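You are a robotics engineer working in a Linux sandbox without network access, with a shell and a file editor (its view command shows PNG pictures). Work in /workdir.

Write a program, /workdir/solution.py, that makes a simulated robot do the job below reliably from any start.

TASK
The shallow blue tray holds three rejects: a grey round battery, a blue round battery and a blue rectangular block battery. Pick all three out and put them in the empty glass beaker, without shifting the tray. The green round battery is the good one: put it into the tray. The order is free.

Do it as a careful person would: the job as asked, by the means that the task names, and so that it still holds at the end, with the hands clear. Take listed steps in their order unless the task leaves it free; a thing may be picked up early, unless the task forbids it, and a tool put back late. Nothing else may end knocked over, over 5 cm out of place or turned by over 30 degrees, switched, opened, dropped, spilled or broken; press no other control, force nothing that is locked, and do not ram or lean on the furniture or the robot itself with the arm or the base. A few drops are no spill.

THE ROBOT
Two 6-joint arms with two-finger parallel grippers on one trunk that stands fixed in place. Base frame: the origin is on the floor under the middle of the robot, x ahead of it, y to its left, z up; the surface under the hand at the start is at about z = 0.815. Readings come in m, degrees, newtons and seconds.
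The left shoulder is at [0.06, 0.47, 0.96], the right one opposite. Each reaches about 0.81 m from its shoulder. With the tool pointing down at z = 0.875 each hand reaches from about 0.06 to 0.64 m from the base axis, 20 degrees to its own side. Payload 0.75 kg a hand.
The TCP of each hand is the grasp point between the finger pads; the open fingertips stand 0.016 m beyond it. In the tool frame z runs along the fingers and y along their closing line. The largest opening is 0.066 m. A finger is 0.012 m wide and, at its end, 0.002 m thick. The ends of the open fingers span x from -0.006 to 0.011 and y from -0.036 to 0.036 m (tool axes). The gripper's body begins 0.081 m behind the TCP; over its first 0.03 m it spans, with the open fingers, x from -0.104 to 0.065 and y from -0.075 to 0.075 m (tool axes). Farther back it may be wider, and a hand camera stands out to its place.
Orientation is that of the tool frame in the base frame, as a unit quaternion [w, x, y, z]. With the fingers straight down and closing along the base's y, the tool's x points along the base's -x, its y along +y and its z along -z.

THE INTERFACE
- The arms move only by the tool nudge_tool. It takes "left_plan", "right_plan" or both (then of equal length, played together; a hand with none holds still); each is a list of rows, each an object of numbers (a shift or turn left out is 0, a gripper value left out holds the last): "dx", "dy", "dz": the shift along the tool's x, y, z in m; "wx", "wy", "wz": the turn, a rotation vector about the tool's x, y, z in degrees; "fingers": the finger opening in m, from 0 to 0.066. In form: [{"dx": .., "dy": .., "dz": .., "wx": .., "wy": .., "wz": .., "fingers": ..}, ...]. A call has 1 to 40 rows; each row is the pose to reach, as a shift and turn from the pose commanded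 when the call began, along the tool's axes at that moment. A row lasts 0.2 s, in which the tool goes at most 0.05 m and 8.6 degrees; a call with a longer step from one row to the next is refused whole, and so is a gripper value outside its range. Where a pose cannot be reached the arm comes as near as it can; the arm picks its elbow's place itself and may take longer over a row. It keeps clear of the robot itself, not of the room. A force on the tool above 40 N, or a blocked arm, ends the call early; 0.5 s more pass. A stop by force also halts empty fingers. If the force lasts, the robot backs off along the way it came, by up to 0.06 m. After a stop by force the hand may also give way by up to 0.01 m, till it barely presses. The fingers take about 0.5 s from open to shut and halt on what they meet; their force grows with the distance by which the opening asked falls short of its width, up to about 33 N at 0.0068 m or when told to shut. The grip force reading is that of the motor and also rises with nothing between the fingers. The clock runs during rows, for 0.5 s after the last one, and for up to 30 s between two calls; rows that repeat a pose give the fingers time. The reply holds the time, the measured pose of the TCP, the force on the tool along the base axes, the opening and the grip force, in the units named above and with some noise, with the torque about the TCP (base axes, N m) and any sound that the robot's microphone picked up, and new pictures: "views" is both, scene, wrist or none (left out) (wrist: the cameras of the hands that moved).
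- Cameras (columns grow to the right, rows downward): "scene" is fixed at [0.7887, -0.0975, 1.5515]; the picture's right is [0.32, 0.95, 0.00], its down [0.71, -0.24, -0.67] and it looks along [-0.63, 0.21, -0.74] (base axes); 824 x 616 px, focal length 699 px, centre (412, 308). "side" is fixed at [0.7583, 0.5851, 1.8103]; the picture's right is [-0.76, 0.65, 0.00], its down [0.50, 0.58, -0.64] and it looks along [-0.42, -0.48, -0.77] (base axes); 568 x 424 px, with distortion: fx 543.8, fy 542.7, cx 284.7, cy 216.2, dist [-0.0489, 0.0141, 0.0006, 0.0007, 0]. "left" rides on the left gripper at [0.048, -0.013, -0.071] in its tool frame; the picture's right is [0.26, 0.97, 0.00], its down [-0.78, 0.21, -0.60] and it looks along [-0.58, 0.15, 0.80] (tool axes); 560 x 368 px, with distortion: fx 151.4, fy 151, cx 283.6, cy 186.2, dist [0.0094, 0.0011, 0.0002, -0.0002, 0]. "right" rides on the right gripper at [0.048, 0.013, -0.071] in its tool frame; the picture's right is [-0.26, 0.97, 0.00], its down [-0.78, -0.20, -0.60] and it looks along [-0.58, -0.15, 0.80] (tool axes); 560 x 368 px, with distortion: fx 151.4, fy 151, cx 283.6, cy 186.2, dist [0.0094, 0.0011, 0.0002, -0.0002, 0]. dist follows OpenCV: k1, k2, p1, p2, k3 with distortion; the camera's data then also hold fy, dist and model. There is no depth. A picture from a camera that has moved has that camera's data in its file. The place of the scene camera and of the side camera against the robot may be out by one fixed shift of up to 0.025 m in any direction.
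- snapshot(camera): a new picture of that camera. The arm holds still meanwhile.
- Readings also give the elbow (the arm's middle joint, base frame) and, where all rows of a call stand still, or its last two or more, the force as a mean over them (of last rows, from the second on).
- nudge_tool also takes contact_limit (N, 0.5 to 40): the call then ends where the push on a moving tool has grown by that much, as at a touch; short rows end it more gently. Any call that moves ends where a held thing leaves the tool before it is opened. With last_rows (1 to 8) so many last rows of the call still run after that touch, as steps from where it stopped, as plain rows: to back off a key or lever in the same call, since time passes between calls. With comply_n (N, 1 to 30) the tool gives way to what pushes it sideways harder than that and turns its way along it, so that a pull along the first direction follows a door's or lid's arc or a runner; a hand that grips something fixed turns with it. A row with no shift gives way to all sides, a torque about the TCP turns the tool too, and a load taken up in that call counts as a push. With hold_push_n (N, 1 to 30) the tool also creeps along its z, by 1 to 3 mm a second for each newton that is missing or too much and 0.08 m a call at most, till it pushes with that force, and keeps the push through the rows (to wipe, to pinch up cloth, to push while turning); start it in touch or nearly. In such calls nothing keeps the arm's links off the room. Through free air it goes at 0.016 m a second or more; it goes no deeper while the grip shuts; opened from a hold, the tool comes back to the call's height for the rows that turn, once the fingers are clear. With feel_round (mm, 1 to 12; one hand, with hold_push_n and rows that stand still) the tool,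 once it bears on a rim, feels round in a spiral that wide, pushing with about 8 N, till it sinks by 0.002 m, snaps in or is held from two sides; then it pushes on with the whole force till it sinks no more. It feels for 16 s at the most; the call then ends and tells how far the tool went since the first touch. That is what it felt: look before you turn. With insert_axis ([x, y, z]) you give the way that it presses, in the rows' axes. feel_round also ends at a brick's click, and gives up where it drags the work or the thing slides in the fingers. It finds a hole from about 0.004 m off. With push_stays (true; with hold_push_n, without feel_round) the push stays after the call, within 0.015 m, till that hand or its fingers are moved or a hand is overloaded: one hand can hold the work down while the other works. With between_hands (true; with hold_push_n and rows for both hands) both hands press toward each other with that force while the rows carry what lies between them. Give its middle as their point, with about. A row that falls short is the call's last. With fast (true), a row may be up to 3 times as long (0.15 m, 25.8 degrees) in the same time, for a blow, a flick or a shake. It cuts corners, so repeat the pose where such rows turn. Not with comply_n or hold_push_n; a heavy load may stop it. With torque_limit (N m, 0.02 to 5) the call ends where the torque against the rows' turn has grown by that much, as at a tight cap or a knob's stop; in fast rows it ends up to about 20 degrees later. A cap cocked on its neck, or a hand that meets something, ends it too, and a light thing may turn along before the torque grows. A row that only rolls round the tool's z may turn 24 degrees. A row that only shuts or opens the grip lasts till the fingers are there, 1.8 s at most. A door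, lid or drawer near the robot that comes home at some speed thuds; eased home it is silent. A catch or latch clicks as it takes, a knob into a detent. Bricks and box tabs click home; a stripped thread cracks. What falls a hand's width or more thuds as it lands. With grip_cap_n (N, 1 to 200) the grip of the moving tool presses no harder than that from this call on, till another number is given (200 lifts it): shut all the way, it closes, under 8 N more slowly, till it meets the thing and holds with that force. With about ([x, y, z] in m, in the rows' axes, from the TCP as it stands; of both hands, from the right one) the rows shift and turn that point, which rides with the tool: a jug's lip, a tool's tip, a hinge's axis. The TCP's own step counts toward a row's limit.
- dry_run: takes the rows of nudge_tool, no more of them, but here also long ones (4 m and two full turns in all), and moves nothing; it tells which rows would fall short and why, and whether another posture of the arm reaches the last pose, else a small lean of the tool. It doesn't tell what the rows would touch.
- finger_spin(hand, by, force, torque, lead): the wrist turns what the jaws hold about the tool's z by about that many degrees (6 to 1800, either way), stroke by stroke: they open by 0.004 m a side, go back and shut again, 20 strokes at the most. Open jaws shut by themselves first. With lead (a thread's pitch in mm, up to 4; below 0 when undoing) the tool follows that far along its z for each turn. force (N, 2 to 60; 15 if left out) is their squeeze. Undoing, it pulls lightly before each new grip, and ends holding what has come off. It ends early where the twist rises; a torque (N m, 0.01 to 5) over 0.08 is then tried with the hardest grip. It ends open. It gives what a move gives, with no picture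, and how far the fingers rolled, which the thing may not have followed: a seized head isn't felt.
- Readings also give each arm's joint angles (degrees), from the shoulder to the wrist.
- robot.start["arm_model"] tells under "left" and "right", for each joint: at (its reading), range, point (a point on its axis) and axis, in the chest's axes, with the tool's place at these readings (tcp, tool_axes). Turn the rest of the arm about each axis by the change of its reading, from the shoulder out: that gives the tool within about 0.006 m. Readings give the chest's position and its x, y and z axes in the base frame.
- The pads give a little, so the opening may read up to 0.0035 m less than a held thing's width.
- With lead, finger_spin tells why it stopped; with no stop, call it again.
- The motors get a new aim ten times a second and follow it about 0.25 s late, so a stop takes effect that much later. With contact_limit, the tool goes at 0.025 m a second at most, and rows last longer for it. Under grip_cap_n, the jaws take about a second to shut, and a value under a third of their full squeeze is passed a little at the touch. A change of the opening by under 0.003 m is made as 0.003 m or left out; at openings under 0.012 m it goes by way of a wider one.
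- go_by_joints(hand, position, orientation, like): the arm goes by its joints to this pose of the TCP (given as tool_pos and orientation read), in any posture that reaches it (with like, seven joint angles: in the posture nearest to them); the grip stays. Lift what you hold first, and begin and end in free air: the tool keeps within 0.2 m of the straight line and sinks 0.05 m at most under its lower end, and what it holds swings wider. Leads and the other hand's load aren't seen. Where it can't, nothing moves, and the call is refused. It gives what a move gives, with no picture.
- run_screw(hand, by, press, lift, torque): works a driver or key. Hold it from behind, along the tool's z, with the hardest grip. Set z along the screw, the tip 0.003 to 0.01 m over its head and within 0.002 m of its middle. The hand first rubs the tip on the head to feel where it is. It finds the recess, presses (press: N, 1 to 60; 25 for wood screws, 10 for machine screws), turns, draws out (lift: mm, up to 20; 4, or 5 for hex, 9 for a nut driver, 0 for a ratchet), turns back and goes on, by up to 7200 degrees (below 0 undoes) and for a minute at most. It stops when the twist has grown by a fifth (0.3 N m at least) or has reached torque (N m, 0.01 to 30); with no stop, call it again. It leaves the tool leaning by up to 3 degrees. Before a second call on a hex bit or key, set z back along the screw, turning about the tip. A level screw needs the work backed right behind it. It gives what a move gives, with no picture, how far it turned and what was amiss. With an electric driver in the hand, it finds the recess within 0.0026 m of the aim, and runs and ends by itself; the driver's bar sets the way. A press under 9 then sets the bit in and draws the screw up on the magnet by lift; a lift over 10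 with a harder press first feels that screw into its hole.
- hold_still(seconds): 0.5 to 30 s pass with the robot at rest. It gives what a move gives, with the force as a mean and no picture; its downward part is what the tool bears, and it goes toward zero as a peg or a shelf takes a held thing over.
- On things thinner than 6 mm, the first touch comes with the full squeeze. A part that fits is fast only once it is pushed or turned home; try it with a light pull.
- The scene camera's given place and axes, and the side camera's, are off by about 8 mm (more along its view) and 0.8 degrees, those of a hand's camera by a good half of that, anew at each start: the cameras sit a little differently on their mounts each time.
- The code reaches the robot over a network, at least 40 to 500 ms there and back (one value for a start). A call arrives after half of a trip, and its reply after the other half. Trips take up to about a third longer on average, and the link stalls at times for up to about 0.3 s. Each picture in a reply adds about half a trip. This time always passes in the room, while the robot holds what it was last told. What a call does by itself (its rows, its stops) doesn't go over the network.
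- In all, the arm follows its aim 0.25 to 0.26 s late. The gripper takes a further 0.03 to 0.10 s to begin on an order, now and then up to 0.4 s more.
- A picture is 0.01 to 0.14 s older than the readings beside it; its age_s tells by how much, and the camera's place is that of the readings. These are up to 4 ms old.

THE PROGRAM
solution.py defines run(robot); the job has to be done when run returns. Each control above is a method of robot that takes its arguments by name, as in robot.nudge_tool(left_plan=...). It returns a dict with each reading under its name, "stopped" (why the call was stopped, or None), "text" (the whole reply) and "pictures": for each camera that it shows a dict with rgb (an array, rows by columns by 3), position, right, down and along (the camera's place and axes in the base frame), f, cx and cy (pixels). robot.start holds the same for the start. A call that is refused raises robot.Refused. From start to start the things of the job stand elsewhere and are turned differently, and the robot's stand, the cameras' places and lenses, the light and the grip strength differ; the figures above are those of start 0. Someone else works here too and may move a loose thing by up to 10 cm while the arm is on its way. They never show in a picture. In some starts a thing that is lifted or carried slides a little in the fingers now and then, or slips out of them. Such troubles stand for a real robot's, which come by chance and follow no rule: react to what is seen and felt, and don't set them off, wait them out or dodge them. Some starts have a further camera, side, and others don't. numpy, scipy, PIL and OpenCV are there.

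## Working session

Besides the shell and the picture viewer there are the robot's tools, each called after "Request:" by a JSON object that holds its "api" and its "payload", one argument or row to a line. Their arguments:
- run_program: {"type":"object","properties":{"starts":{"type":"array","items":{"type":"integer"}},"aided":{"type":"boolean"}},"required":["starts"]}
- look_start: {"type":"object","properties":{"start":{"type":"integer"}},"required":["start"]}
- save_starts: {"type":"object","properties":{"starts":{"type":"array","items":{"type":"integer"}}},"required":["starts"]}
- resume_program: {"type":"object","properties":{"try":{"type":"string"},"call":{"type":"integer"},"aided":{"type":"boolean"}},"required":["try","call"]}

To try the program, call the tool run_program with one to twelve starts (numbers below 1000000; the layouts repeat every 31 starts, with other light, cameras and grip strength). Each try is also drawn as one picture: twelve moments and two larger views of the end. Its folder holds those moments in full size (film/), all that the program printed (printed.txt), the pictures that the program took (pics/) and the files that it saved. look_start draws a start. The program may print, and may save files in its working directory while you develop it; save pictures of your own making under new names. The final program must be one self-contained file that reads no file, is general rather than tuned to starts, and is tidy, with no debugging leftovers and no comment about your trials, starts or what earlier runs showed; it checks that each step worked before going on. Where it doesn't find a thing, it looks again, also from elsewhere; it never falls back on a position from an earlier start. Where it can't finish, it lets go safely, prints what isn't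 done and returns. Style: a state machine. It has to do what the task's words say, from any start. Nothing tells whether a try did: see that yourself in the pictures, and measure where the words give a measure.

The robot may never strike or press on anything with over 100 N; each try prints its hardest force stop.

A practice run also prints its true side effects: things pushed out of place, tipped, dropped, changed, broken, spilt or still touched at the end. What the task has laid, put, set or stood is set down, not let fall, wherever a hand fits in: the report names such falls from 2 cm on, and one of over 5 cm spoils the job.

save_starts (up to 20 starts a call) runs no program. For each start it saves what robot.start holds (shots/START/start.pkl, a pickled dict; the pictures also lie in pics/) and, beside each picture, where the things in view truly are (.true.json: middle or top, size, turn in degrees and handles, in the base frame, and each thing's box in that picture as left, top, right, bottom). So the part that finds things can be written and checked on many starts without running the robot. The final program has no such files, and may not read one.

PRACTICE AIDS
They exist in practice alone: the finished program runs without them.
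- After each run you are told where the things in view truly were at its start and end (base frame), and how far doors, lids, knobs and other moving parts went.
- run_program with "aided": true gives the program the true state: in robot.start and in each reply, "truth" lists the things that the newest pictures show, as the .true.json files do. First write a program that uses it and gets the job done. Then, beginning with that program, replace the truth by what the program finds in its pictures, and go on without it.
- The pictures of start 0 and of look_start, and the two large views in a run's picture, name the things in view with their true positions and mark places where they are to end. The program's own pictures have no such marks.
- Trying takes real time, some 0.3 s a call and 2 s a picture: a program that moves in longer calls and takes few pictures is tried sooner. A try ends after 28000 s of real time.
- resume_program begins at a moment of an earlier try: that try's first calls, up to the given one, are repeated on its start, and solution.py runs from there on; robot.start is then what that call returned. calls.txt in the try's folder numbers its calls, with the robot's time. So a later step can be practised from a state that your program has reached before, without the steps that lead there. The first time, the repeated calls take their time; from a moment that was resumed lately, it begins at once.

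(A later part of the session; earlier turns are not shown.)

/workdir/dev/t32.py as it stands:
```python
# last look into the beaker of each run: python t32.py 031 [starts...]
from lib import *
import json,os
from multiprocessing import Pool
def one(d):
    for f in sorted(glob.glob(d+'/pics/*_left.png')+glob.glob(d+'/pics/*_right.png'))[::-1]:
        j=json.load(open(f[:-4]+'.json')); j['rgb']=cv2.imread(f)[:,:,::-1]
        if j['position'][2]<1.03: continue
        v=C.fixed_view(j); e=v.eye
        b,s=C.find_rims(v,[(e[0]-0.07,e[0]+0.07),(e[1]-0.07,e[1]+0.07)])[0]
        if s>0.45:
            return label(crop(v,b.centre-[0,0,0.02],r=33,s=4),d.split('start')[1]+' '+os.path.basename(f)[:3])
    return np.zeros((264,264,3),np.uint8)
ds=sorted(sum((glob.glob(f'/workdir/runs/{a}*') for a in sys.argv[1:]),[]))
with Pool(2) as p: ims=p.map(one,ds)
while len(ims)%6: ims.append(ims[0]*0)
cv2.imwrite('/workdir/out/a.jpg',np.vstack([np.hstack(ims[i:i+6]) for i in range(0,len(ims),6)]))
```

View /workdir/out/a.jpg

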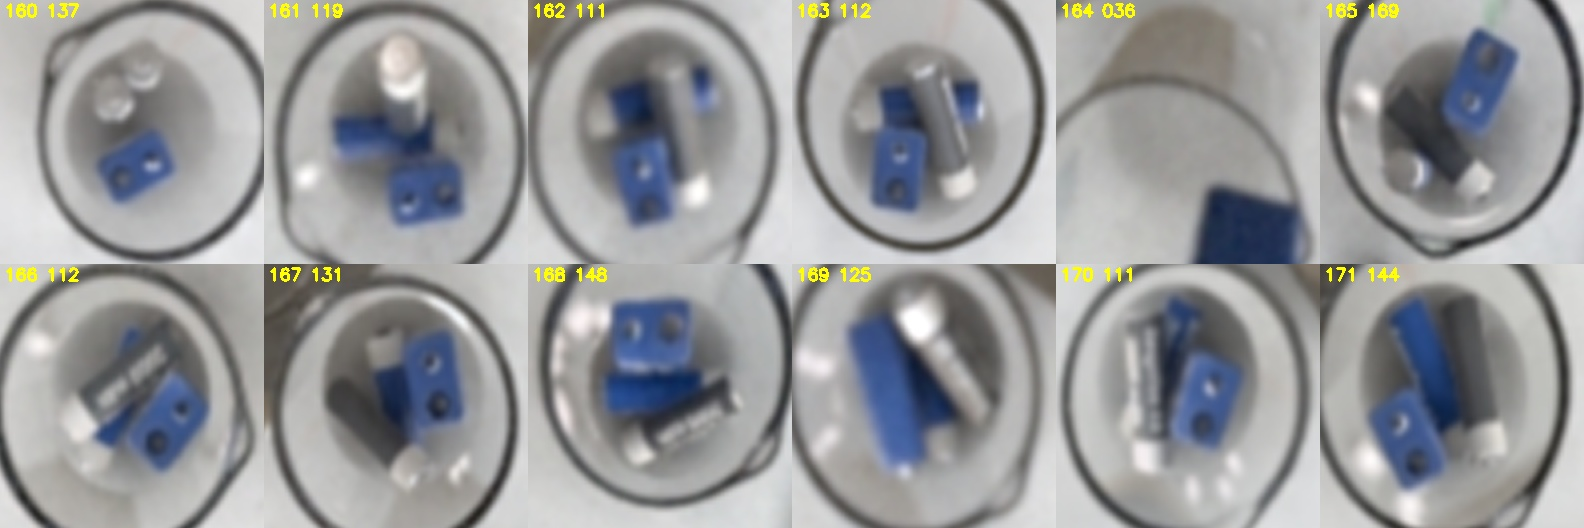

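Request:
{"api": "run_program", "payload": {
  "starts": [172,173,174,175,176,177,178,179,180,181,182,183]
}}

```text
start 172: the program ran to its end; ended at 254 s after 124 calls; force stops 0; side effects: none; picture: runs/041_start172/film.png
truly, at the start (base frame, m): block battery middle [0.499, 0.037, 0.843], turned 0.0 degrees; lab beaker middle [0.354, 0.023, 0.862], turned -127.0 degrees; rechargeable battery middle [0.49, -0.034, 0.826], turned 0.0 degrees; rechargeable battery middle [0.49, -0.002, 0.826], turned 0.0 degrees; rechargeable battery middle [0.347, -0.248, 0.822], turned -56.0 degrees; battery tray top [0.49, 0.0, 0.818], turned -90.0 degrees; battery tray middle [0.49, 0.0, 0.824], turned -90.0 degrees; tester spring contact middle [0.571, 0.107, 0.841], slid to -0.0 (shut 0.0, open 0.004); cross screwdriver middle [0.55, -0.23, 0.83], turned -84.0 degrees; battery tester middle [0.62, 0.1, 0.829], turned -98.0 degrees; test key middle [0.642, 0.097, 0.844], slid to -0.0 (shut 0.0, open 0.002)
truly, at the end (base frame, m): block battery middle [0.353, 0.023, 0.843], turned -25.0 degrees; lab beaker middle [0.348, 0.027, 0.862], turned -128.0 degrees; rechargeable battery middle [0.345, 0.039, 0.87], turned 15.0 degrees; rechargeable battery middle [0.342, 0.011, 0.844], turned 99.0 degrees; rechargeable battery middle [0.491, -0.014, 0.826], turned -122.0 degrees; battery tray top [0.49, -0.001, 0.818], turned -90.0 degrees; spray bottle trigger middle [0.64, -0.523, 1.04], turned to -0.0 degrees (shut 0.0, open 20.0); kitchen scale tare button middle [0.564, 0.415, 0.834], slid to -0.0 (shut 0.0, open 0.002); spray bottle middle [0.627, -0.489, 0.95], turned 110.0 degrees; plywood offcut middle [0.57, 0.36, 0.818],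 turned -40.0 degrees; cross screwdriver middle [0.55, -0.23, 0.83], turned -84.0 degrees
truly, parts that move: tester spring contact slides from 0 (shut) to 4 (open) mm: -0 at the start, -0 to -0 on the way, -0 at the end; test key slides from 0 (shut) to 2 (open) mm: -0 at the start, -0 to -0 on the way, -0 at the end; kitchen scale tare button slides from 0 (shut) to 2 (open) mm: -0 at the start, -0 to -0 on the way, -0 at the end; spray bottle trigger turns from 0 (shut) to 20 (open) degrees: -0 at the start, -0 to -0 on the way, -0 at the end; right spring contact slides from 0 (shut) to 4 (open) mm: -0 at the start, -0 to -0 on the way, -0 at the end; left spring contact slides from 0 (shut) to 4 (open) mm: -0 at the start, -0 to -0 on the way, -0 at the end; charger switch turns from -12 (shut) to 12 (open) degrees: -12 at the start, -12 to -12 on the way, -12 at the end
Done: the three rejects are in the beaker and the green battery is in the tray.

start 173: the program ran to its end; ended at 279 s after 138 calls; force stops 0; side effects: none; picture: runs/041_start173/film.png
truly, at the start (base frame, m): block battery middle [0.499, 0.087, 0.843], turned 0.0 degrees; lab beaker middle [0.354, 0.002, 0.862], turned 67.0 degrees; rechargeable battery middle [0.49, 0.016, 0.826], turned 0.0 degrees; rechargeable battery middle [0.49, 0.048, 0.826], turned 0.0 degrees; rechargeable battery middle [0.323, -0.161, 0.822], turned -164.0 degrees; battery tray top [0.49, 0.05, 0.818], turned -90.0 degrees; battery tray middle [0.49, 0.05, 0.824], turned -90.0 degrees; cross screwdriver middle [0.55, -0.18, 0.83], turned -84.0 degrees; tester spring contact middle [0.571, 0.157, 0.841], slid to -0.0 (shut 0.0, open 0.004); battery tester middle [0.62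, 0.15, 0.829], turned -98.0 degrees; test key middle [0.642, 0.147, 0.844], slid to -0.0 (shut 0.0, open 0.002); plywood offcut middle [0.57, 0.41, 0.818], turned -40.0 degrees; right spring contact middle [0.661, 0.282, 0.841], slid to -0.0 (shut 0.0, open 0.004)
truly, at the end (base frame, m): block battery middle [0.354, -0.005, 0.843], turned -48.0 degrees; lab beaker middle [0.352, 0.009, 0.862], turned 67.0 degrees; rechargeable battery middle [0.345, 0.015, 0.836], turned 39.0 degrees; rechargeable battery middle [0.479, 0.038, 0.826], turned -136.0 degrees; battery tray top [0.49, 0.049, 0.818], turned -90.0 degrees; spray bottle trigger middle [0.64, -0.473, 1.04], turned to -0.0 degrees (shut 0.0, open 20.0); kitchen scale tare button middle [0.564, 0.465, 0.834], slid to -0.0 (shut 0.0, open 0.002); spray bottle middle [0.627, -0.439, 0.95], turned 110.0 degrees; plywood offcut middle [0.57, 0.41, 0.818], turned -40.0 degrees; music kit middle [0.359, -0.734, 0.827], turned -90.0 degrees
truly, parts that move: tester spring contact slides from 0 (shut) to 4 (open) mm: -0 at the start, -0 to -0 on the way, -0 at the end; test key slides from 0 (shut) to 2 (open) mm: -0 at the start, -0 to -0 on the way, -0 at the end; right spring contact slides from 0 (shut) to 4 (open) mm: -0 at the start, -0 to -0 on the way, -0 at the end; kitchen scale tare button slides from 0 (shut) to 2 (open) mm: -0 at the start, -0 to -0 on the way, -0 at the end; spray bottle trigger turns from 0 (shut) to 20 (open) degrees: -0 at the start, -0 to -0 on the way, -0 at the end; left spring contact slides from 0 (shut) to 4 (open) mm: -0 at the start, -0 to -0 on the way, -0 at the end; charger switch turns from -12 (shut) to 12 (open) degrees: -12 at the start, -12 to -12 on the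 way, -12 at the end
Setback: the green battery is no longer where it was
Done: the three rejects are in the beaker and the green battery is in the tray.

start 174: the program ran to its end; ended at 277 s after 129 calls; force stops 0; side effects: none; picture: runs/041_start174/film.png
truly, at the start (base frame, m): block battery middle [0.499, 0.087, 0.843], turned 0.0 degrees; lab beaker middle [0.295, -0.055, 0.862], turned 146.0 degrees; rechargeable battery middle [0.49, 0.016, 0.826], turned 0.0 degrees; rechargeable battery middle [0.49, 0.048, 0.826], turned 0.0 degrees; rechargeable battery middle [0.393, -0.04, 0.822], turned -162.0 degrees; battery tray top [0.49, 0.05, 0.818], turned -90.0 degrees; battery tray middle [0.49, 0.05, 0.824], turned -90.0 degrees; cross screwdriver middle [0.55, -0.18, 0.83], turned -84.0 degrees; tester spring contact middle [0.571, 0.157, 0.841], slid to -0.0 (shut 0.0, open 0.004)
truly, at the end (base frame, m): lab beaker middle [0.296, -0.055, 0.862], turned 146.0 degrees; rechargeable battery middle [0.291, -0.056, 0.874], turned -41.0 degrees; rechargeable battery middle [0.482, 0.049, 0.826], turned -60.0 degrees; battery tray top [0.49, 0.05, 0.818], turned -90.0 degrees; spray bottle trigger middle [0.64, -0.473, 1.04], turned to -0.0 degrees (shut 0.0, open 20.0); kitchen scale tare button middle [0.564, 0.465, 0.834], slid to -0.0 (shut 0.0, open 0.002); spray bottle middle [0.627, -0.439, 0.95], turned 110.0 degrees; plywood offcut middle [0.57, 0.41, 0.818], turned -40.0 degrees; music kit middle [0.359, -0.734, 0.827], turned -90.0 degrees
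truly, parts that move: tester spring contact slides from 0 (shut) to 4 (open) mm: -0 at the start, -0 to -0 on the way, -0 at the end; kitchen scale tare button slides from 0 (shut) to 2 (open) mm: -0 at the start, -0 to -0 on the way, -0 at the end; spray bottle trigger turns from 0 (shut) to 20 (open) degrees: -0 at the start, -0 to -0 on the way, -0 at the end; test key slides from 0 (shut) to 2 (open) mm: -0 at the start, -0 to -0 on the way, -0 at the end; charger switch turns from -12 (shut) to 12 (open) degrees: -12 at the start, -12 to -12 on the way, -12 at the end
Done: the three rejects are in the beaker and the green battery is in the tray.

start 175: the program ran to its end; ended at 311 s after 145 calls; force stops 0; side effects: none; picture: runs/041_start175/film.png
truly, at the start (base frame, m): block battery middle [0.499, 0.087, 0.843], turned 0.0 degrees; lab beaker middle [0.348, 0.103, 0.862], turned 130.0 degrees; rechargeable battery middle [0.49, 0.016, 0.826], turned 0.0 degrees; rechargeable battery middle [0.49, 0.048, 0.826], turned 0.0 degrees; rechargeable battery middle [0.28, -0.08, 0.822], turned 100.0 degrees; battery tray top [0.49, 0.05, 0.818], turned -90.0 degrees; battery tray middle [0.49, 0.05, 0.824], turned -90.0 degrees; tester spring contact middle [0.571, 0.157, 0.841], slid to -0.0 (shut 0.0, open 0.004); cross screwdriver middle [0.55, -0.18, 0.83], turned -84.0 degrees; battery tester middle [0.62, 0.15, 0.829], turned -98.0 degrees; test key middle [0.642, 0.147, 0.844], slid to -0.0 (shut 0.0, open 0.002)
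truly, at the end (base frame, m): block battery middle [0.355, 0.096, 0.843], turned -93.0 degrees; lab beaker middle [0.363, 0.088, 0.862], turned 138.0 degrees; rechargeable battery middle [0.382, 0.096, 0.844], turned 172.0 degrees; rechargeable battery middle [0.486, 0.036, 0.826], turned 62.0 degrees; battery tray top [0.49, 0.051, 0.818], turned -90.0 degrees; spray bottle trigger middle [0.64, -0.473, 1.04], turned to -0.0 degrees (shut 0.0, open 20.0); kitchen scale tare button middle [0.564, 0.465, 0.834], slid to -0.0 (shut 0.0, open 0.002); spray bottle middle [0.627, -0.439, 0.95], turned 110.0 degrees; plywood offcut middle [0.57, 0.41, 0.818], turned -40.0 degrees; music kit middle [0.359, -0.734, 0.827], turned -90.0 degrees
truly, parts that move: tester spring contact slides from 0 (shut) to 4 (open) mm: -0 at the start, -0 to -0 on the way, -0 at the end; test key slides from 0 (shut) to 2 (open) mm: -0 at the start, -0 to -0 on the way, -0 at the end; kitchen scale tare button slides from 0 (shut) to 2 (open) mm: -0 at the start, -0 to -0 on the way, -0 at the end; spray bottle trigger turns from 0 (shut) to 20 (open) degrees: -0 at the start, -0 to -0 on the way, -0 at the end; right spring contact slides from 0 (shut) to 4 (open) mm: -0 at the start, -0 to -0 on the way, -0 at the end; left spring contact slides from 0 (shut) to 4 (open) mm: -0 at the start, -0 to -0 on the way, -0 at the end; charger switch turns from -12 (shut) to 12 (open) degrees: -12 at the start, -12 to -12 on the way, -12 at the end
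Setback: the block battery has slipped out
Done: the three rejects are in the beaker and the green battery is in the tray.

start 176: the program ran to its end; ended at 278 s after 128 calls; force stops 0; side effects: none; picture: runs/041_start176/film.png
truly, at the start (base frame, m): block battery middle [0.499, -0.013, 0.843], turned 0.0 degrees; lab beaker middle [0.284, -0.079, 0.862], turned -104.0 degrees; rechargeable battery middle [0.49, -0.084, 0.826], turned 0.0 degrees; rechargeable battery middle [0.49, -0.052, 0.826], turned 0.0 degrees; rechargeable battery middle [0.42, -0.08, 0.822], turned 101.0 degrees; battery tray top [0.49, -0.05, 0.818], turned -90.0 degrees; battery tray middle [0.49, -0.05, 0.824], turned -90.0 degrees; tester spring contact middle [0.571, 0.057, 0.841], slid to -0.0 (shut 0.0, open 0.004); cross screwdriver middle [0.55, -0.28, 0.83], turned -84.0 degrees; battery tester middle [0.62, 0.05, 0.829], turned -98.0 degrees
truly, at the end (base frame, m): lab beaker middle [0.285, -0.081, 0.862], turned -103.0 degrees; rechargeable battery middle [0.487, -0.037, 0.826], turned 137.0 degrees; battery tray top [0.49, -0.05, 0.818], turned -90.0 degrees; kitchen scale tare button middle [0.564, 0.365, 0.834], slid to -0.0 (shut 0.0, open 0.002); spray bottle trigger middle [0.64, -0.573, 1.04], turned to -0.0 degrees (shut 0.0, open 20.0); cross screwdriver middle [0.55, -0.28, 0.83], turned -84.0 degrees; spray bottle middle [0.627, -0.539, 0.95], turned 110.0 degrees; plywood offcut middle [0.57, 0.31, 0.818], turned -40.0 degrees
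truly, parts that move: tester spring contact slides from 0 (shut) to 4 (open) mm: -0 at the start, -0 to -0 on the way, -0 at the end; kitchen scale tare button slides from 0 (shut) to 2 (open) mm: -0 at the start, -0 to -0 on the way, -0 at the end; spray bottle trigger turns from 0 (shut) to 20 (open) degrees: -0 at the start, -0 to -0 on the way, -0 at the end; test key slides from 0 (shut) to 2 (open) mm: -0 at the start, -0 to -0 on the way, -0 at the end; right spring contact slides from 0 (shut) to 4 (open) mm: -0 at the start, -0 to -0 on the way, -0 at the end; left spring contact slides from 0 (shut) to 4 (open) mm: -0 at the start, -0 to -0 on the way, -0 at the end; charger switch turns from -12 (shut) to 12 (open) degrees: -12 at the start, -12 to -12 on the way, -12 at the end
Done: the three rejects are in the beaker and the green battery is in the tray.

start 177: the program ran to its end; ended at 252 s after 125 calls; force stops 0; side effects: none; picture: runs/041_start177/film.png
truly, at the start (base frame, m): block battery middle [0.499, 0.037, 0.843], turned 0.0 degrees; lab beaker middle [0.319, 0.066, 0.862], turned 3.0 degrees; rechargeable battery middle [0.49, -0.034, 0.826], turned 0.0 degrees; rechargeable battery middle [0.49, -0.002, 0.826], turned 0.0 degrees; rechargeable battery middle [0.319, -0.09, 0.822], turned 113.0 degrees; battery tray top [0.49, 0.0, 0.818], turned -90.0 degrees; battery tray middle [0.49, 0.0, 0.824], turned -90.0 degrees; tester spring contact middle [0.571, 0.107, 0.841], slid to -0.0 (shut 0.0, open 0.004); cross screwdriver middle [0.55, -0.23, 0.83], turned -84.0 degrees; battery tester middle [0.62, 0.1, 0.829], turned -98.0 degrees; test key middle [0.642, 0.097, 0.844], slid to -0.0 (shut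 0.0, open 0.002)
truly, at the end (base frame, m): lab beaker middle [0.317, 0.069, 0.862], turned 2.0 degrees; rechargeable battery middle [0.306, 0.069, 0.852], turned -91.0 degrees; rechargeable battery middle [0.322, 0.079, 0.843], turned -26.0 degrees; rechargeable battery middle [0.483, 0.015, 0.826], turned 118.0 degrees; battery tray top [0.49, 0.0, 0.818], turned -90.0 degrees; spray bottle trigger middle [0.64, -0.523, 1.04], turned to -0.0 degrees (shut 0.0, open 20.0); kitchen scale tare button middle [0.564, 0.415, 0.834], slid to -0.0 (shut 0.0, open 0.002); spray bottle middle [0.627, -0.489, 0.95], turned 110.0 degrees; plywood offcut middle [0.57, 0.36, 0.818], turned -40.0 degrees; cross screwdriver middle [0.55, -0.23, 0.83], turned -84.0 degrees
truly, parts that move: tester spring contact slides from 0 (shut) to 4 (open) mm: -0 at the start, -0 to -0 on the way, -0 at the end; test key slides from 0 (shut) to 2 (open) mm: -0 at the start, -0 to -0 on the way, -0 at the end; kitchen scale tare button slides from 0 (shut) to 2 (open) mm: -0 at the start, -0 to -0 on the way, -0 at the end; spray bottle trigger turns from 0 (shut) to 20 (open) degrees: -0 at the start, -0 to -0 on the way, -0 at the end; right spring contact slides from 0 (shut) to 4 (open) mm: -0 at the start, -0 to -0 on the way, -0 at the end; left spring contact slides from 0 (shut) to 4 (open) mm: -0 at the start, -0 to -0 on the way, -0 at the end; charger switch turns from -12 (shut) to 12 (open) degrees: -12 at the start, -12 to -12 on the way, -12 at the end
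Done: the three rejects are in the beaker and the green battery is in the tray.

start 178: the program ran to its end; ended at 255 s after 138 calls; force stops 0; side effects: none; picture: runs/041_start178/film.png
truly, at the start (base frame, m): block battery middle [0.499, 0.087, 0.843], turned 0.0 degrees; lab beaker middle [0.32, 0.042, 0.862], turned 154.0 degrees; rechargeable battery middle [0.49, 0.016, 0.826], turned 0.0 degrees; rechargeable battery middle [0.49, 0.048, 0.826], turned 0.0 degrees; rechargeable battery middle [0.384, -0.136, 0.822], turned 174.0 degrees; battery tray top [0.49, 0.05, 0.818], turned -90.0 degrees; battery tray middle [0.49, 0.05, 0.824], turned -90.0 degrees; bead cup middle [0.61, 0.82, 0.858], turned -90.0 degrees; index card middle [0.37, 1.02, 0.816], turned -90.0 degrees; cross screwdriver middle [0.55, -0.18, 0.83], turned -84.0 degrees; kitchen scale tare button middle [0.564, 0.465, 0.834], slid to -0.0 (shut 0.0, open 0.002)
truly, at the end (base frame, m): block battery middle [0.303, 0.041, 0.843], turned -60.0 degrees; lab beaker middle [0.32, 0.042, 0.862], turned 153.0 degrees; rechargeable battery middle [0.326, 0.053, 0.835], turned -36.0 degrees; rechargeable battery middle [0.322, 0.04, 0.826], turned -60.0 degrees; rechargeable battery middle [0.488, 0.032, 0.826], turned -136.0 degrees; battery tray top [0.49, 0.047, 0.818], turned -90.0 degrees; spray bottle trigger middle [0.64, -0.473, 1.04], turned to -0.0 degrees (shut 0.0, open 20.0); kitchen scale tare button middle [0.564, 0.465, 0.834], slid to -0.0 (shut 0.0, open 0.002); spray bottle middle [0.627, -0.439, 0.95], turned 110.0 degrees; plywood offcut middle [0.57, 0.41, 0.818], turned -40.0 degrees; music kit middle [0.359, -0.734, 0.827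], turned -90.0 degrees
truly, parts that move: kitchen scale tare button slides from 0 (shut) to 2 (open) mm: -0 at the start, -0 to -0 on the way, -0 at the end; spray bottle trigger turns from 0 (shut) to 20 (open) degrees: -0 at the start, -0 to -0 on the way, -0 at the end; tester spring contact slides from 0 (shut) to 4 (open) mm: -0 at the start, -0 to -0 on the way, -0 at the end; test key slides from 0 (shut) to 2 (open) mm: -0 at the start, -0 to -0 on the way, -0 at the end; right spring contact slides from 0 (shut) to 4 (open) mm: -0 at the start, -0 to -0 on the way, -0 at the end; left spring contact slides from 0 (shut) to 4 (open) mm: -0 at the start, -0 to -0 on the way, -0 at the end; charger switch turns from -12 (shut) to 12 (open) degrees: -12 at the start, -12 to -12 on the way, -12 at the end
Done: the three rejects are in the beaker and the green battery is in the tray.

start 179: the program ran to its end; ended at 332 s after 159 calls; force stops 0; side effects: none; picture: runs/041_start179/film.png
truly, at the start (base frame, m): block battery middle [0.549, 0.037, 0.843], turned 0.0 degrees; lab beaker middle [0.338, 0.063, 0.862], turned 178.0 degrees; rechargeable battery middle [0.54, -0.034, 0.826], turned 0.0 degrees; rechargeable battery middle [0.54, -0.002, 0.826], turned 0.0 degrees; rechargeable battery middle [0.41, -0.272, 0.822], turned -73.0 degrees; battery tray top [0.54, 0.0, 0.818], turned -90.0 degrees; index card middle [0.42, 0.97, 0.816], turned -90.0 degrees; bead cup middle [0.66, 0.77, 0.858], turned -90.0 degrees; battery tray middle [0.54, 0.0, 0.824], turned -90.0 degrees; cross screwdriver middle [0.6, -0.23, 0.83], turned -84.0 degrees
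truly, at the end (base frame, m): block battery middle [0.324, 0.068, 0.843], turned -92.0 degrees; lab beaker middle [0.34, 0.061, 0.862], turned 177.0 degrees; rechargeable battery middle [0.35, 0.056, 0.835], turned 65.0 degrees; rechargeable battery middle [0.34, 0.06, 0.826], turned -92.0 degrees; rechargeable battery middle [0.532, -0.03, 0.826], turned 47.0 degrees; battery tray top [0.541, 0.0, 0.818], turned -90.0 degrees; kitchen scale tare button middle [0.614, 0.415, 0.834], slid to -0.0 (shut 0.0, open 0.002); spray bottle trigger middle [0.69, -0.523, 1.04], turned to -0.0 degrees (shut 0.0, open 20.0); plywood offcut middle [0.62, 0.36, 0.818], turned -40.0 degrees; spray bottle middle [0.677, -0.489, 0.95], turned 110.0 degrees
truly, parts that move: kitchen scale tare button slides from 0 (shut) to 2 (open) mm: -0 at the start, -0 to -0 on the way, -0 at the end; spray bottle trigger turns from 0 (shut) to 20 (open) degrees: -0 at the start, -0 to -0 on the way, -0 at the end; tester spring contact slides from 0 (shut) to 4 (open) mm: -0 at the start, -0 to -0 on the way, -0 at the end; test key slides from 0 (shut) to 2 (open) mm: -0 at the start, -0 to -0 on the way, -0 at the end; right spring contact slides from 0 (shut) to 4 (open) mm: -0 at the start, -0 to -0 on the way, -0 at the end; left spring contact slides from 0 (shut) to 4 (open) mm: -0 at the start, -0 to -0 on the way, -0 at the end; charger switch turns from -12 (shut) to 12 (open) degrees: -12 at the start, -12 to -12 on the way, -12 at the end
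Setback: carry was cut short: stopped in row 5 (right hand): the held thing left the tool; the commanded pose is now the measured one
Setback: the green battery is no longer where it was
Done: the three rejects are in the beaker and the green battery is in the tray.

start 180: the program ran to its end; ended at 241 s after 126 calls; force stops 0; side effects: none; picture: runs/041_start180/film.png
truly, at the start (base frame, m): block battery middle [0.549, 0.137, 0.843], turned 0.0 degrees; lab beaker middle [0.342, 0.03, 0.862], turned -116.0 degrees; rechargeable battery middle [0.54, 0.066, 0.826], turned 0.0 degrees; rechargeable battery middle [0.54, 0.098, 0.826], turned 0.0 degrees; rechargeable battery middle [0.542, -0.037, 0.822], turned -77.0 degrees; battery tray top [0.54, 0.1, 0.818], turned -90.0 degrees; battery tray middle [0.54, 0.1, 0.824], turned -90.0 degrees; tester spring contact middle [0.621, 0.207, 0.841], slid to -0.0 (shut 0.0, open 0.004); cross screwdriver middle [0.6, -0.13, 0.83], turned -84.0 degrees; battery tester middle [0.67, 0.2, 0.829], turned -98.0 degrees
truly, at the end (base frame, m): lab beaker middle [0.336, 0.036, 0.862], turned -115.0 degrees; rechargeable battery middle [0.539, 0.098, 0.826], turned -15.0 degrees; battery tray top [0.54, 0.099, 0.818], turned -90.0 degrees; music kit middle [0.409, -0.684, 0.827], turned -90.0 degrees; spray bottle trigger middle [0.69, -0.423, 1.04], turned to -0.0 degrees (shut 0.0, open 20.0); kitchen scale tare button middle [0.614, 0.515, 0.834], slid to -0.0 (shut 0.0, open 0.002); plywood offcut middle [0.62, 0.46, 0.818], turned -40.0 degrees; spray bottle middle [0.677, -0.389, 0.95], turned 110.0 degrees
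truly, parts that move: tester spring contact slides from 0 (shut) to 4 (open) mm: -0 at the start, -0 to -0 on the way, -0 at the end; kitchen scale tare button slides from 0 (shut) to 2 (open) mm: -0 at the start, -0 to -0 on the way, -0 at the end; spray bottle trigger turns from 0 (shut) to 20 (open) degrees: -0 at the start, -0 to -0 on the way, -0 at the end; test key slides from 0 (shut) to 2 (open) mm: -0 at the start, -0 to -0 on the way, -0 at the end; right spring contact slides from 0 (shut) to 4 (open) mm: -0 at the start, -0 to -0 on the way, -0 at the end; left spring contact slides from 0 (shut) to 4 (open) mm: -0 at the start, -0 to -0 on the way, -0 at the end; charger switch turns from -12 (shut) to 12 (open) degrees: -12 at the start, -12 to -12 on the way, -12 at the end
Done: the three rejects are in the beaker and the green battery is in the tray.

start 181: the program ran to its end; ended at 278 s after 123 calls; force stops 0; side effects: none; picture: runs/041_start181/film.png
truly, at the start (base frame, m): block battery middle [0.549, -0.013, 0.843], turned 0.0 degrees; lab beaker middle [0.427, -0.101, 0.862], turned 27.0 degrees; rechargeable battery middle [0.54, -0.084, 0.826], turned 0.0 degrees; rechargeable battery middle [0.54, -0.052, 0.826], turned 0.0 degrees; rechargeable battery middle [0.375, -0.322, 0.822], turned 138.0 degrees; battery tray top [0.54, -0.05, 0.818], turned -90.0 degrees; cross screwdriver middle [0.6, -0.28, 0.83], turned -84.0 degrees; battery tray middle [0.54, -0.05, 0.824], turned -90.0 degrees; tester spring contact middle [0.621, 0.057, 0.841], slid to -0.0 (shut 0.0, open 0.004); spray bottle trigger middle [0.69, -0.573, 1.04], turned to -0.0 degrees (shut 0.0, open 20.0)
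truly, at the end (base frame, m): block battery middle [0.415, -0.106, 0.843], turned 15.0 degrees; lab beaker middle [0.425, -0.104, 0.862], turned 25.0 degrees; rechargeable battery middle [0.43, -0.127, 0.844], turned 49.0 degrees; rechargeable battery middle [0.436, -0.101, 0.826], turned -70.0 degrees; rechargeable battery middle [0.551, -0.032, 0.826], turned -122.0 degrees; battery tray top [0.54, -0.049, 0.818], turned -90.0 degrees; kitchen scale tare button middle [0.614, 0.365, 0.834], slid to -0.0 (shut 0.0, open 0.002); spray bottle trigger middle [0.69, -0.573, 1.04], turned to -0.0 degrees (shut 0.0, open 20.0); plywood offcut middle [0.62, 0.31, 0.818], turned -40.0 degrees; cross screwdriver middle [0.6, -0.28, 0.83], turned -84.0 degrees
truly, parts that move: tester spring contact slides from 0 (shut) to 4 (open) mm: -0 at the start, -0 to -0 on the way, -0 at the end; spray bottle trigger turns from 0 (shut) to 20 (open) degrees: -0 at the start, -0 to -0 on the way, -0 at the end; kitchen scale tare button slides from 0 (shut) to 2 (open) mm: -0 at the start, -0 to -0 on the way, -0 at the end; test key slides from 0 (shut) to 2 (open) mm: -0 at the start, -0 to -0 on the way, -0 at the end; right spring contact slides from 0 (shut) to 4 (open) mm: -0 at the start, -0 to -0 on the way, -0 at the end; left spring contact slides from 0 (shut) to 4 (open) mm: -0 at the start, -0 to -0 on the way, -0 at the end; charger switch turns from -12 (shut) to 12 (open) degrees: -12 at the start, -12 to -12 on the way, -12 at the end
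Done: the three rejects are in the beaker and the green battery is in the tray.

start 182: the program ran to its end; ended at 404 s after 185 calls; force stops 1, the hardest at 40 N; side effects: none; picture: runs/041_start182/film.png
truly, at the start (base frame, m): block battery middle [0.549, 0.087, 0.843], turned 0.0 degrees; lab beaker middle [0.344, 0.074, 0.862], turned 133.0 degrees; rechargeable battery middle [0.54, 0.016, 0.826], turned 0.0 degrees; rechargeable battery middle [0.54, 0.048, 0.826], turned 0.0 degrees; rechargeable battery middle [0.51, -0.055, 0.822], turned 34.0 degrees; battery tray top [0.54, 0.05, 0.818], turned -90.0 degrees; battery tray middle [0.54, 0.05, 0.824], turned -90.0 degrees; cross screwdriver middle [0.6, -0.18, 0.83], turned -84.0 degrees; tester spring contact middle [0.621, 0.157, 0.841], slid to -0.0 (shut 0.0, open 0.004)
truly, at the end (base frame, m): block battery middle [0.351, 0.083, 0.847], turned -29.0 degrees; lab beaker middle [0.344, 0.071, 0.862], turned 134.0 degrees; rechargeable battery middle [0.343, 0.07, 0.836], turned -30.0 degrees; rechargeable battery middle [0.336, 0.063, 0.826], turned -40.0 degrees; rechargeable battery middle [0.53, 0.014, 0.826], turned -132.0 degrees; battery tray top [0.54, 0.052, 0.818], turned -90.0 degrees; spray bottle trigger middle [0.69, -0.473, 1.04], turned to -0.0 degrees (shut 0.0, open 20.0); music kit middle [0.409, -0.734, 0.827], turned -90.0 degrees; kitchen scale tare button middle [0.614, 0.465, 0.834], slid to -0.0 (shut 0.0, open 0.002); plywood offcut middle [0.62, 0.41, 0.818], turned -40.0 degrees; spray bottle middle [0.677, -0.439, 0.95], turned 110.0 degrees
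truly, parts that move: tester spring contact slides from 0 (shut) to 4 (open) mm: -0 at the start, -0 to -0 on the way, -0 at the end; kitchen scale tare button slides from 0 (shut) to 2 (open) mm: -0 at the start, -0 to -0 on the way, -0 at the end; spray bottle trigger turns from 0 (shut) to 20 (open) degrees: -0 at the start, -0 to -0 on the way, -0 at the end; test key slides from 0 (shut) to 2 (open) mm: -0 at the start, -0 to -0 on the way, -0 at the end; right spring contact slides from 0 (shut) to 4 (open) mm: -0 at the start, -0 to -0 on the way, -0 at the end; left spring contact slides from 0 (shut) to 4 (open) mm: -0 at the start, -0 to -0 on the way, -0 at the end; charger switch turns from -12 (shut) to 12 (open) degrees: -12 at the start, -12 to -12 on the way, -12 at the end
Setback: carry was cut short: stopped in row 7 (right hand): the held thing left the tool; the commanded pose is now the measured one
Setback: release was cut short: stopped in row 3 (right hand): the force on the tool passed its limit at 40 N (the readings are from after the stop); the commanded pose is now the measured one
Done: the three rejects are in the beaker and the green battery is in the tray.

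start 183: the program ran to its end; ended at 252 s after 132 calls; force stops 0; side effects: none; picture: runs/041_start183/film.png
truly, at the start (base frame, m): block battery middle [0.549, 0.037, 0.843], turned 0.0 degrees; lab beaker middle [0.379, 0.029, 0.862], turned 125.0 degrees; rechargeable battery middle [0.54, -0.034, 0.826], turned 0.0 degrees; rechargeable battery middle [0.54, -0.002, 0.826], turned 0.0 degrees; rechargeable battery middle [0.416, -0.055, 0.822], turned -169.0 degrees; battery tray top [0.54, 0.0, 0.818], turned -90.0 degrees; battery tray middle [0.54, 0.0, 0.824], turned -90.0 degrees; cross screwdriver middle [0.6, -0.23, 0.83], turned -84.0 degrees; tester spring contact middle [0.621, 0.107, 0.841], slid to -0.0 (shut 0.0, open 0.004)
truly, at the end (base frame, m): block battery middle [0.388, 0.043, 0.847], turned -39.0 degrees; lab beaker middle [0.38, 0.032, 0.862], turned 125.0 degrees; rechargeable battery middle [0.363, 0.035, 0.839], turned 86.0 degrees; rechargeable battery middle [0.375, 0.033, 0.826], turned -36.0 degrees; rechargeable battery middle [0.535, -0.004, 0.826], turned -132.0 degrees; battery tray top [0.54, -0.002, 0.818], turned -90.0 degrees; kitchen scale tare button middle [0.614, 0.415, 0.834], slid to -0.0 (shut 0.0, open 0.002); spray bottle trigger middle [0.69, -0.523, 1.04], turned to -0.0 degrees (shut 0.0, open 20.0); plywood offcut middle [0.62, 0.36, 0.818], turned -40.0 degrees; spray bottle middle [0.677, -0.489, 0.95], turned 110.0 degrees
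truly, parts that move: tester spring contact slides from 0 (shut) to 4 (open) mm: -0 at the start, -0 to -0 on the way, -0 at the end; kitchen scale tare button slides from 0 (shut) to 2 (open) mm: -0 at the start, -0 to -0 on the way, -0 at the end; spray bottle trigger turns from 0 (shut) to 20 (open) degrees: -0 at the start, -0 to -0 on the way, -0 at the end; test key slides from 0 (shut) to 2 (open) mm: -0 at the start, -0 to -0 on the way, -0 at the end; right spring contact slides from 0 (shut) to 4 (open) mm: -0 at the start, -0 to -0 on the way, -0 at the end; left spring contact slides from 0 (shut) to 4 (open) mm: -0 at the start, -0 to -0 on the way, -0 at the end
Done: the three rejects are in the beaker and the green battery is in the tray.
```

```bash
cd /workdir/dev; python t32.py 041; cat t33.py | head -20; cmp ../solution.py final_040.py && echo same
```

```text
# all looks into the beaker from above of some runs: python t33.py 032_start138 ...
from lib import *
import json,os
from multiprocessing import Pool
def one(d):
    out=[]
    for f in sorted(glob.glob(d+'/pics/*_left.png')+glob.glob(d+'/pics/*_right.png')):
        j=json.load(open(f[:-4]+'.json')); j['rgb']=cv2.imread(f)[:,:,::-1]
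        if j['position'][2]<1.06: continue
        v=C.fixed_view(j); e=v.eye
        b,s=C.find_rims(v,[(e[0]-0.07,e[0]+0.07),(e[1]-0.07,e[1]+0.07)])[0]
        if s>0.45:
            out.append(label(crop(v,b.centre-[0,0,0.02],r=33,s=4),d.split('start')[1]+' '+os.path.basename(f)[:3]))
    out=out[-6:]
    while len(out)<6: out.append(np.zeros((264,264,3),np.uint8))
    return np.hstack(out)
ds=sorted(sum((glob.glob(f'/workdir/runs/{a}*') for a in sys.argv[1:]),[]))
with Pool(2) as p: ims=p.map(one,ds)
cv2.imwrite('/workdir/out/a.jpg',np.vstack(ims))
same
```

View /workdir/out/a.jpg

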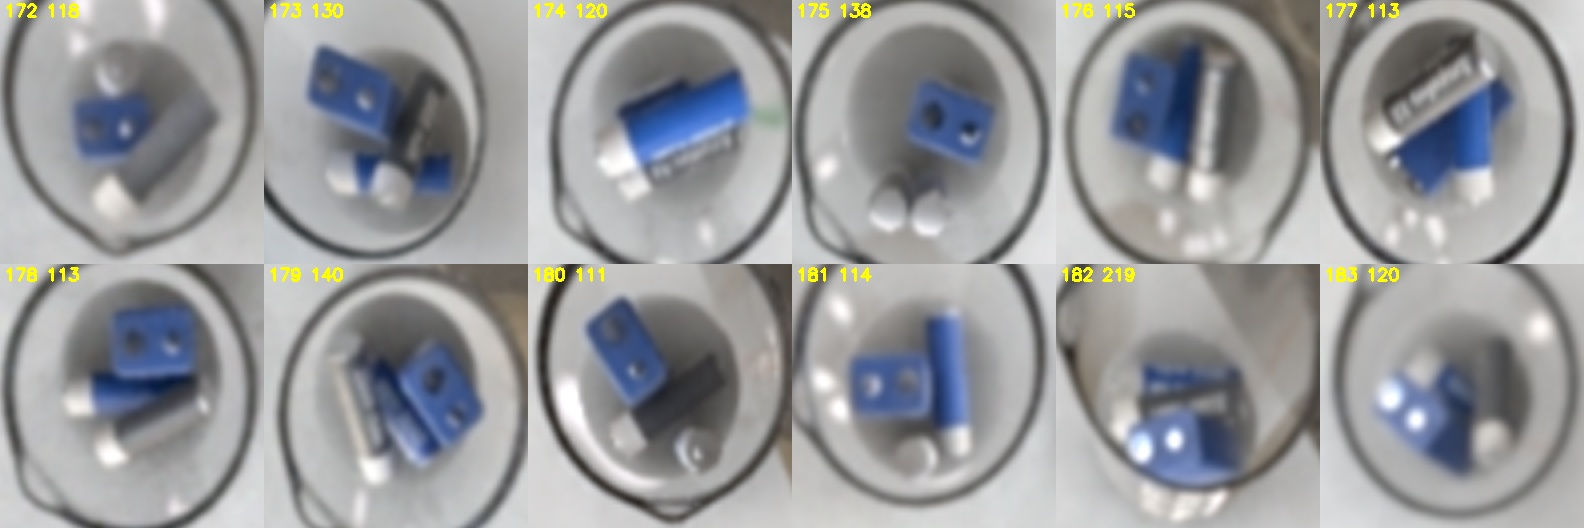

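```bash
cd /workdir/dev; python t33.py 041_start174 041_start175; ls /workdir/runs/041_start182 /workdir/runs/041_start182/film; tail -32 /workdir/runs/041_start182/calls.txt | tr '\n' ';'; ls /workdir/runs/041_start182/pics/*.png | tail -24 | xargs -n1 basename | tr '\n' ' '
```

```text
/workdir/runs/041_start182:
calls.txt
film
film.png
pics
printed.txt
solution.py

/workdir/runs/041_start182/film:
00_0s.png
01_22s.png
02_54s.png
03_73s.png
04_96s.png
05_123s.png
06_155s.png
07_192s.png
08_229s.png
09_285s.png
10_339s.png
11_404s.png
154 339.2 s nudge_tool;155 340.4 s nudge_tool;156 341.6 s nudge_tool;157 342.8 s nudge_tool;158 345.2 s nudge_tool;159 346.6 s nudge_tool;160 348.0 s nudge_tool;161 349.4 s nudge_tool;162 352.3 s nudge_tool;163 355.5 s nudge_tool;164 357.9 s nudge_tool;165 359.0 s go_by_joints;166 361.7 s nudge_tool;167 364.4 s nudge_tool;168 366.6 s nudge_tool;169 367.9 s nudge_tool;170 369.0 s nudge_tool;171 370.2 s nudge_tool;172 371.5 s nudge_tool;173 372.7 s nudge_tool;174 373.9 s nudge_tool;175 375.7 s nudge_tool;176 377.7 s nudge_tool;177 380.5 s nudge_tool;178 381.5 s go_by_joints;179 387.2 s nudge_tool;180 387.6 s snapshot;181 388.0 s snapshot;182 393.2 s nudge_tool;183 395.5 s nudge_tool;184 399.2 s nudge_tool;185 404.0 s nudge_tool;132_right.png 134_right.png 136_scene.png 137_side.png 138_right.png 139_right.png 162_scene.png 163_side.png 164_left.png 166_left.png 169_right.png 171_right.png 173_right.png 174_scene.png 175_side.png 176_right.png 177_right.png 196_right.png 200_right.png 201_right.png 215_scene.png 216_side.png 217_left.png 219_left.png 
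```

View /workdir/out/a.jpg

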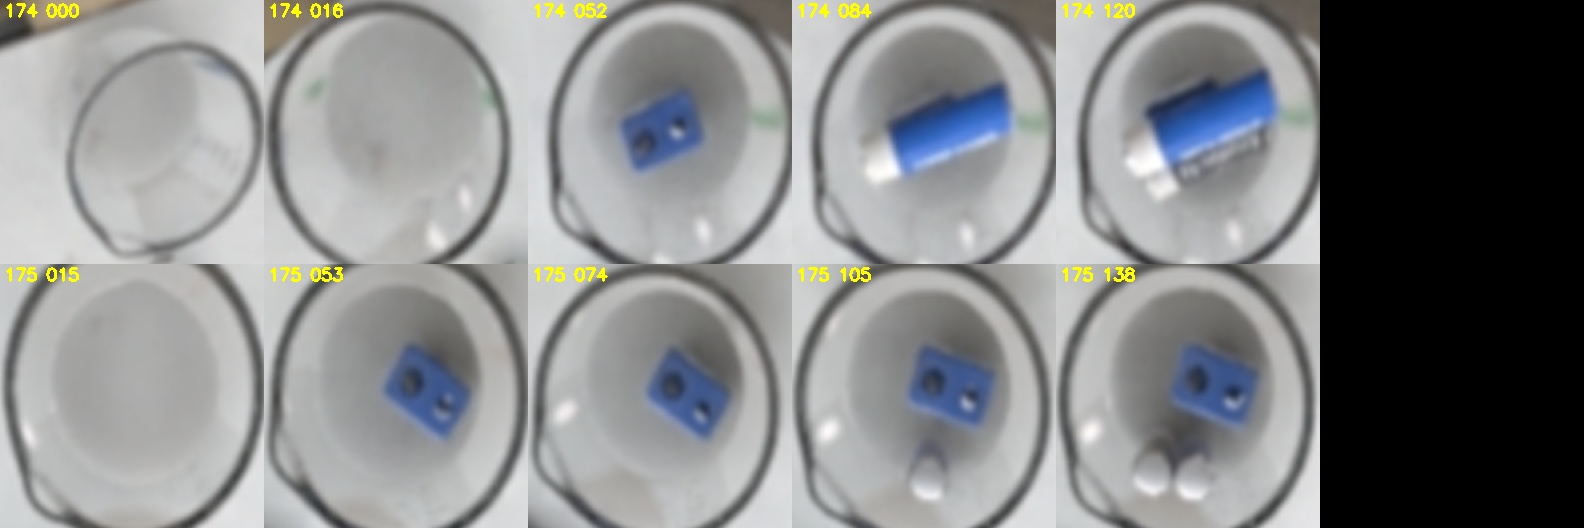

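View /workdir/runs/041_start182/film.png

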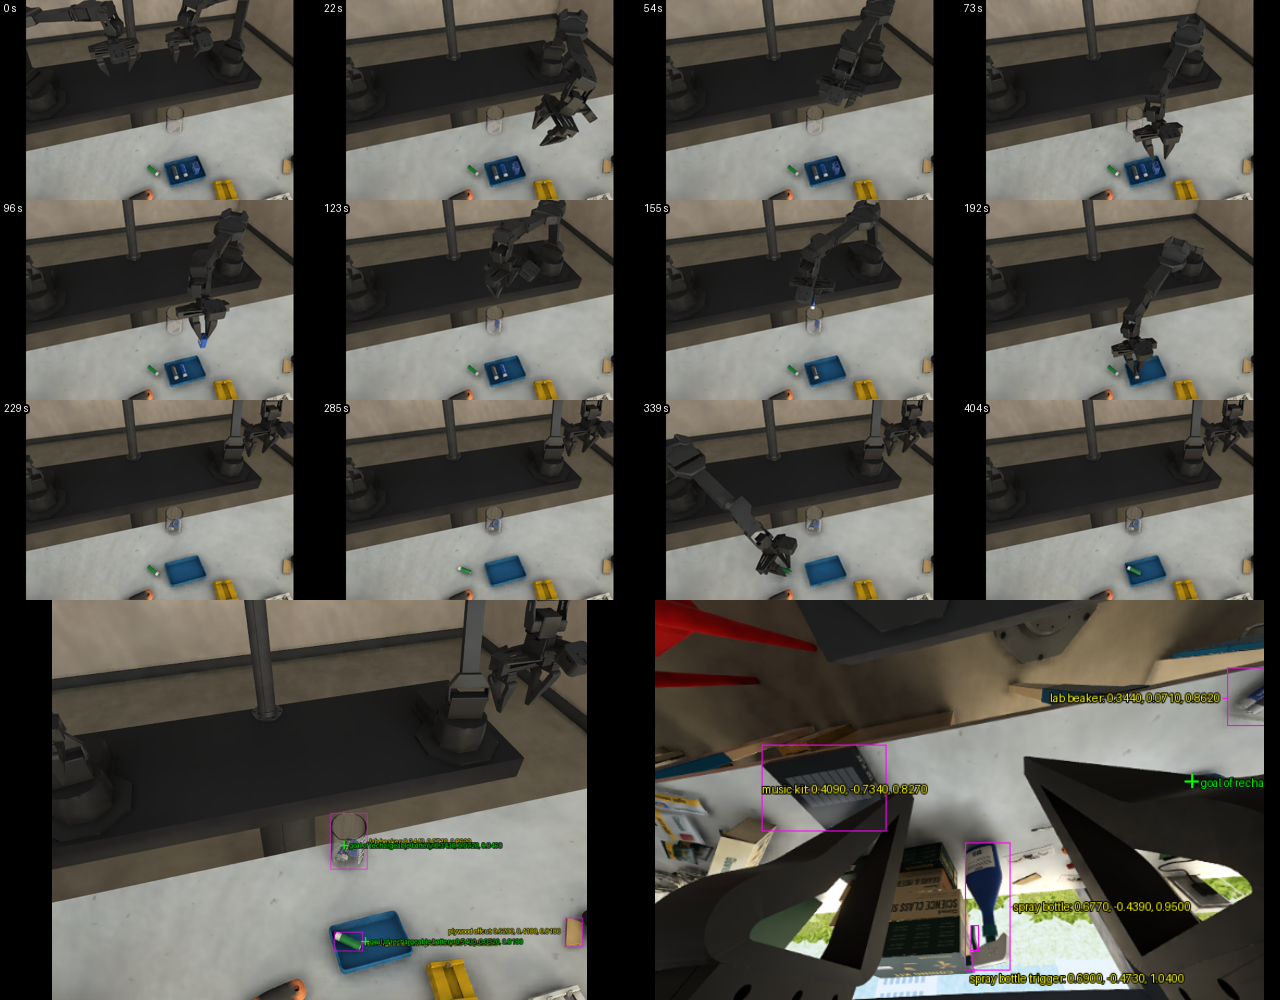

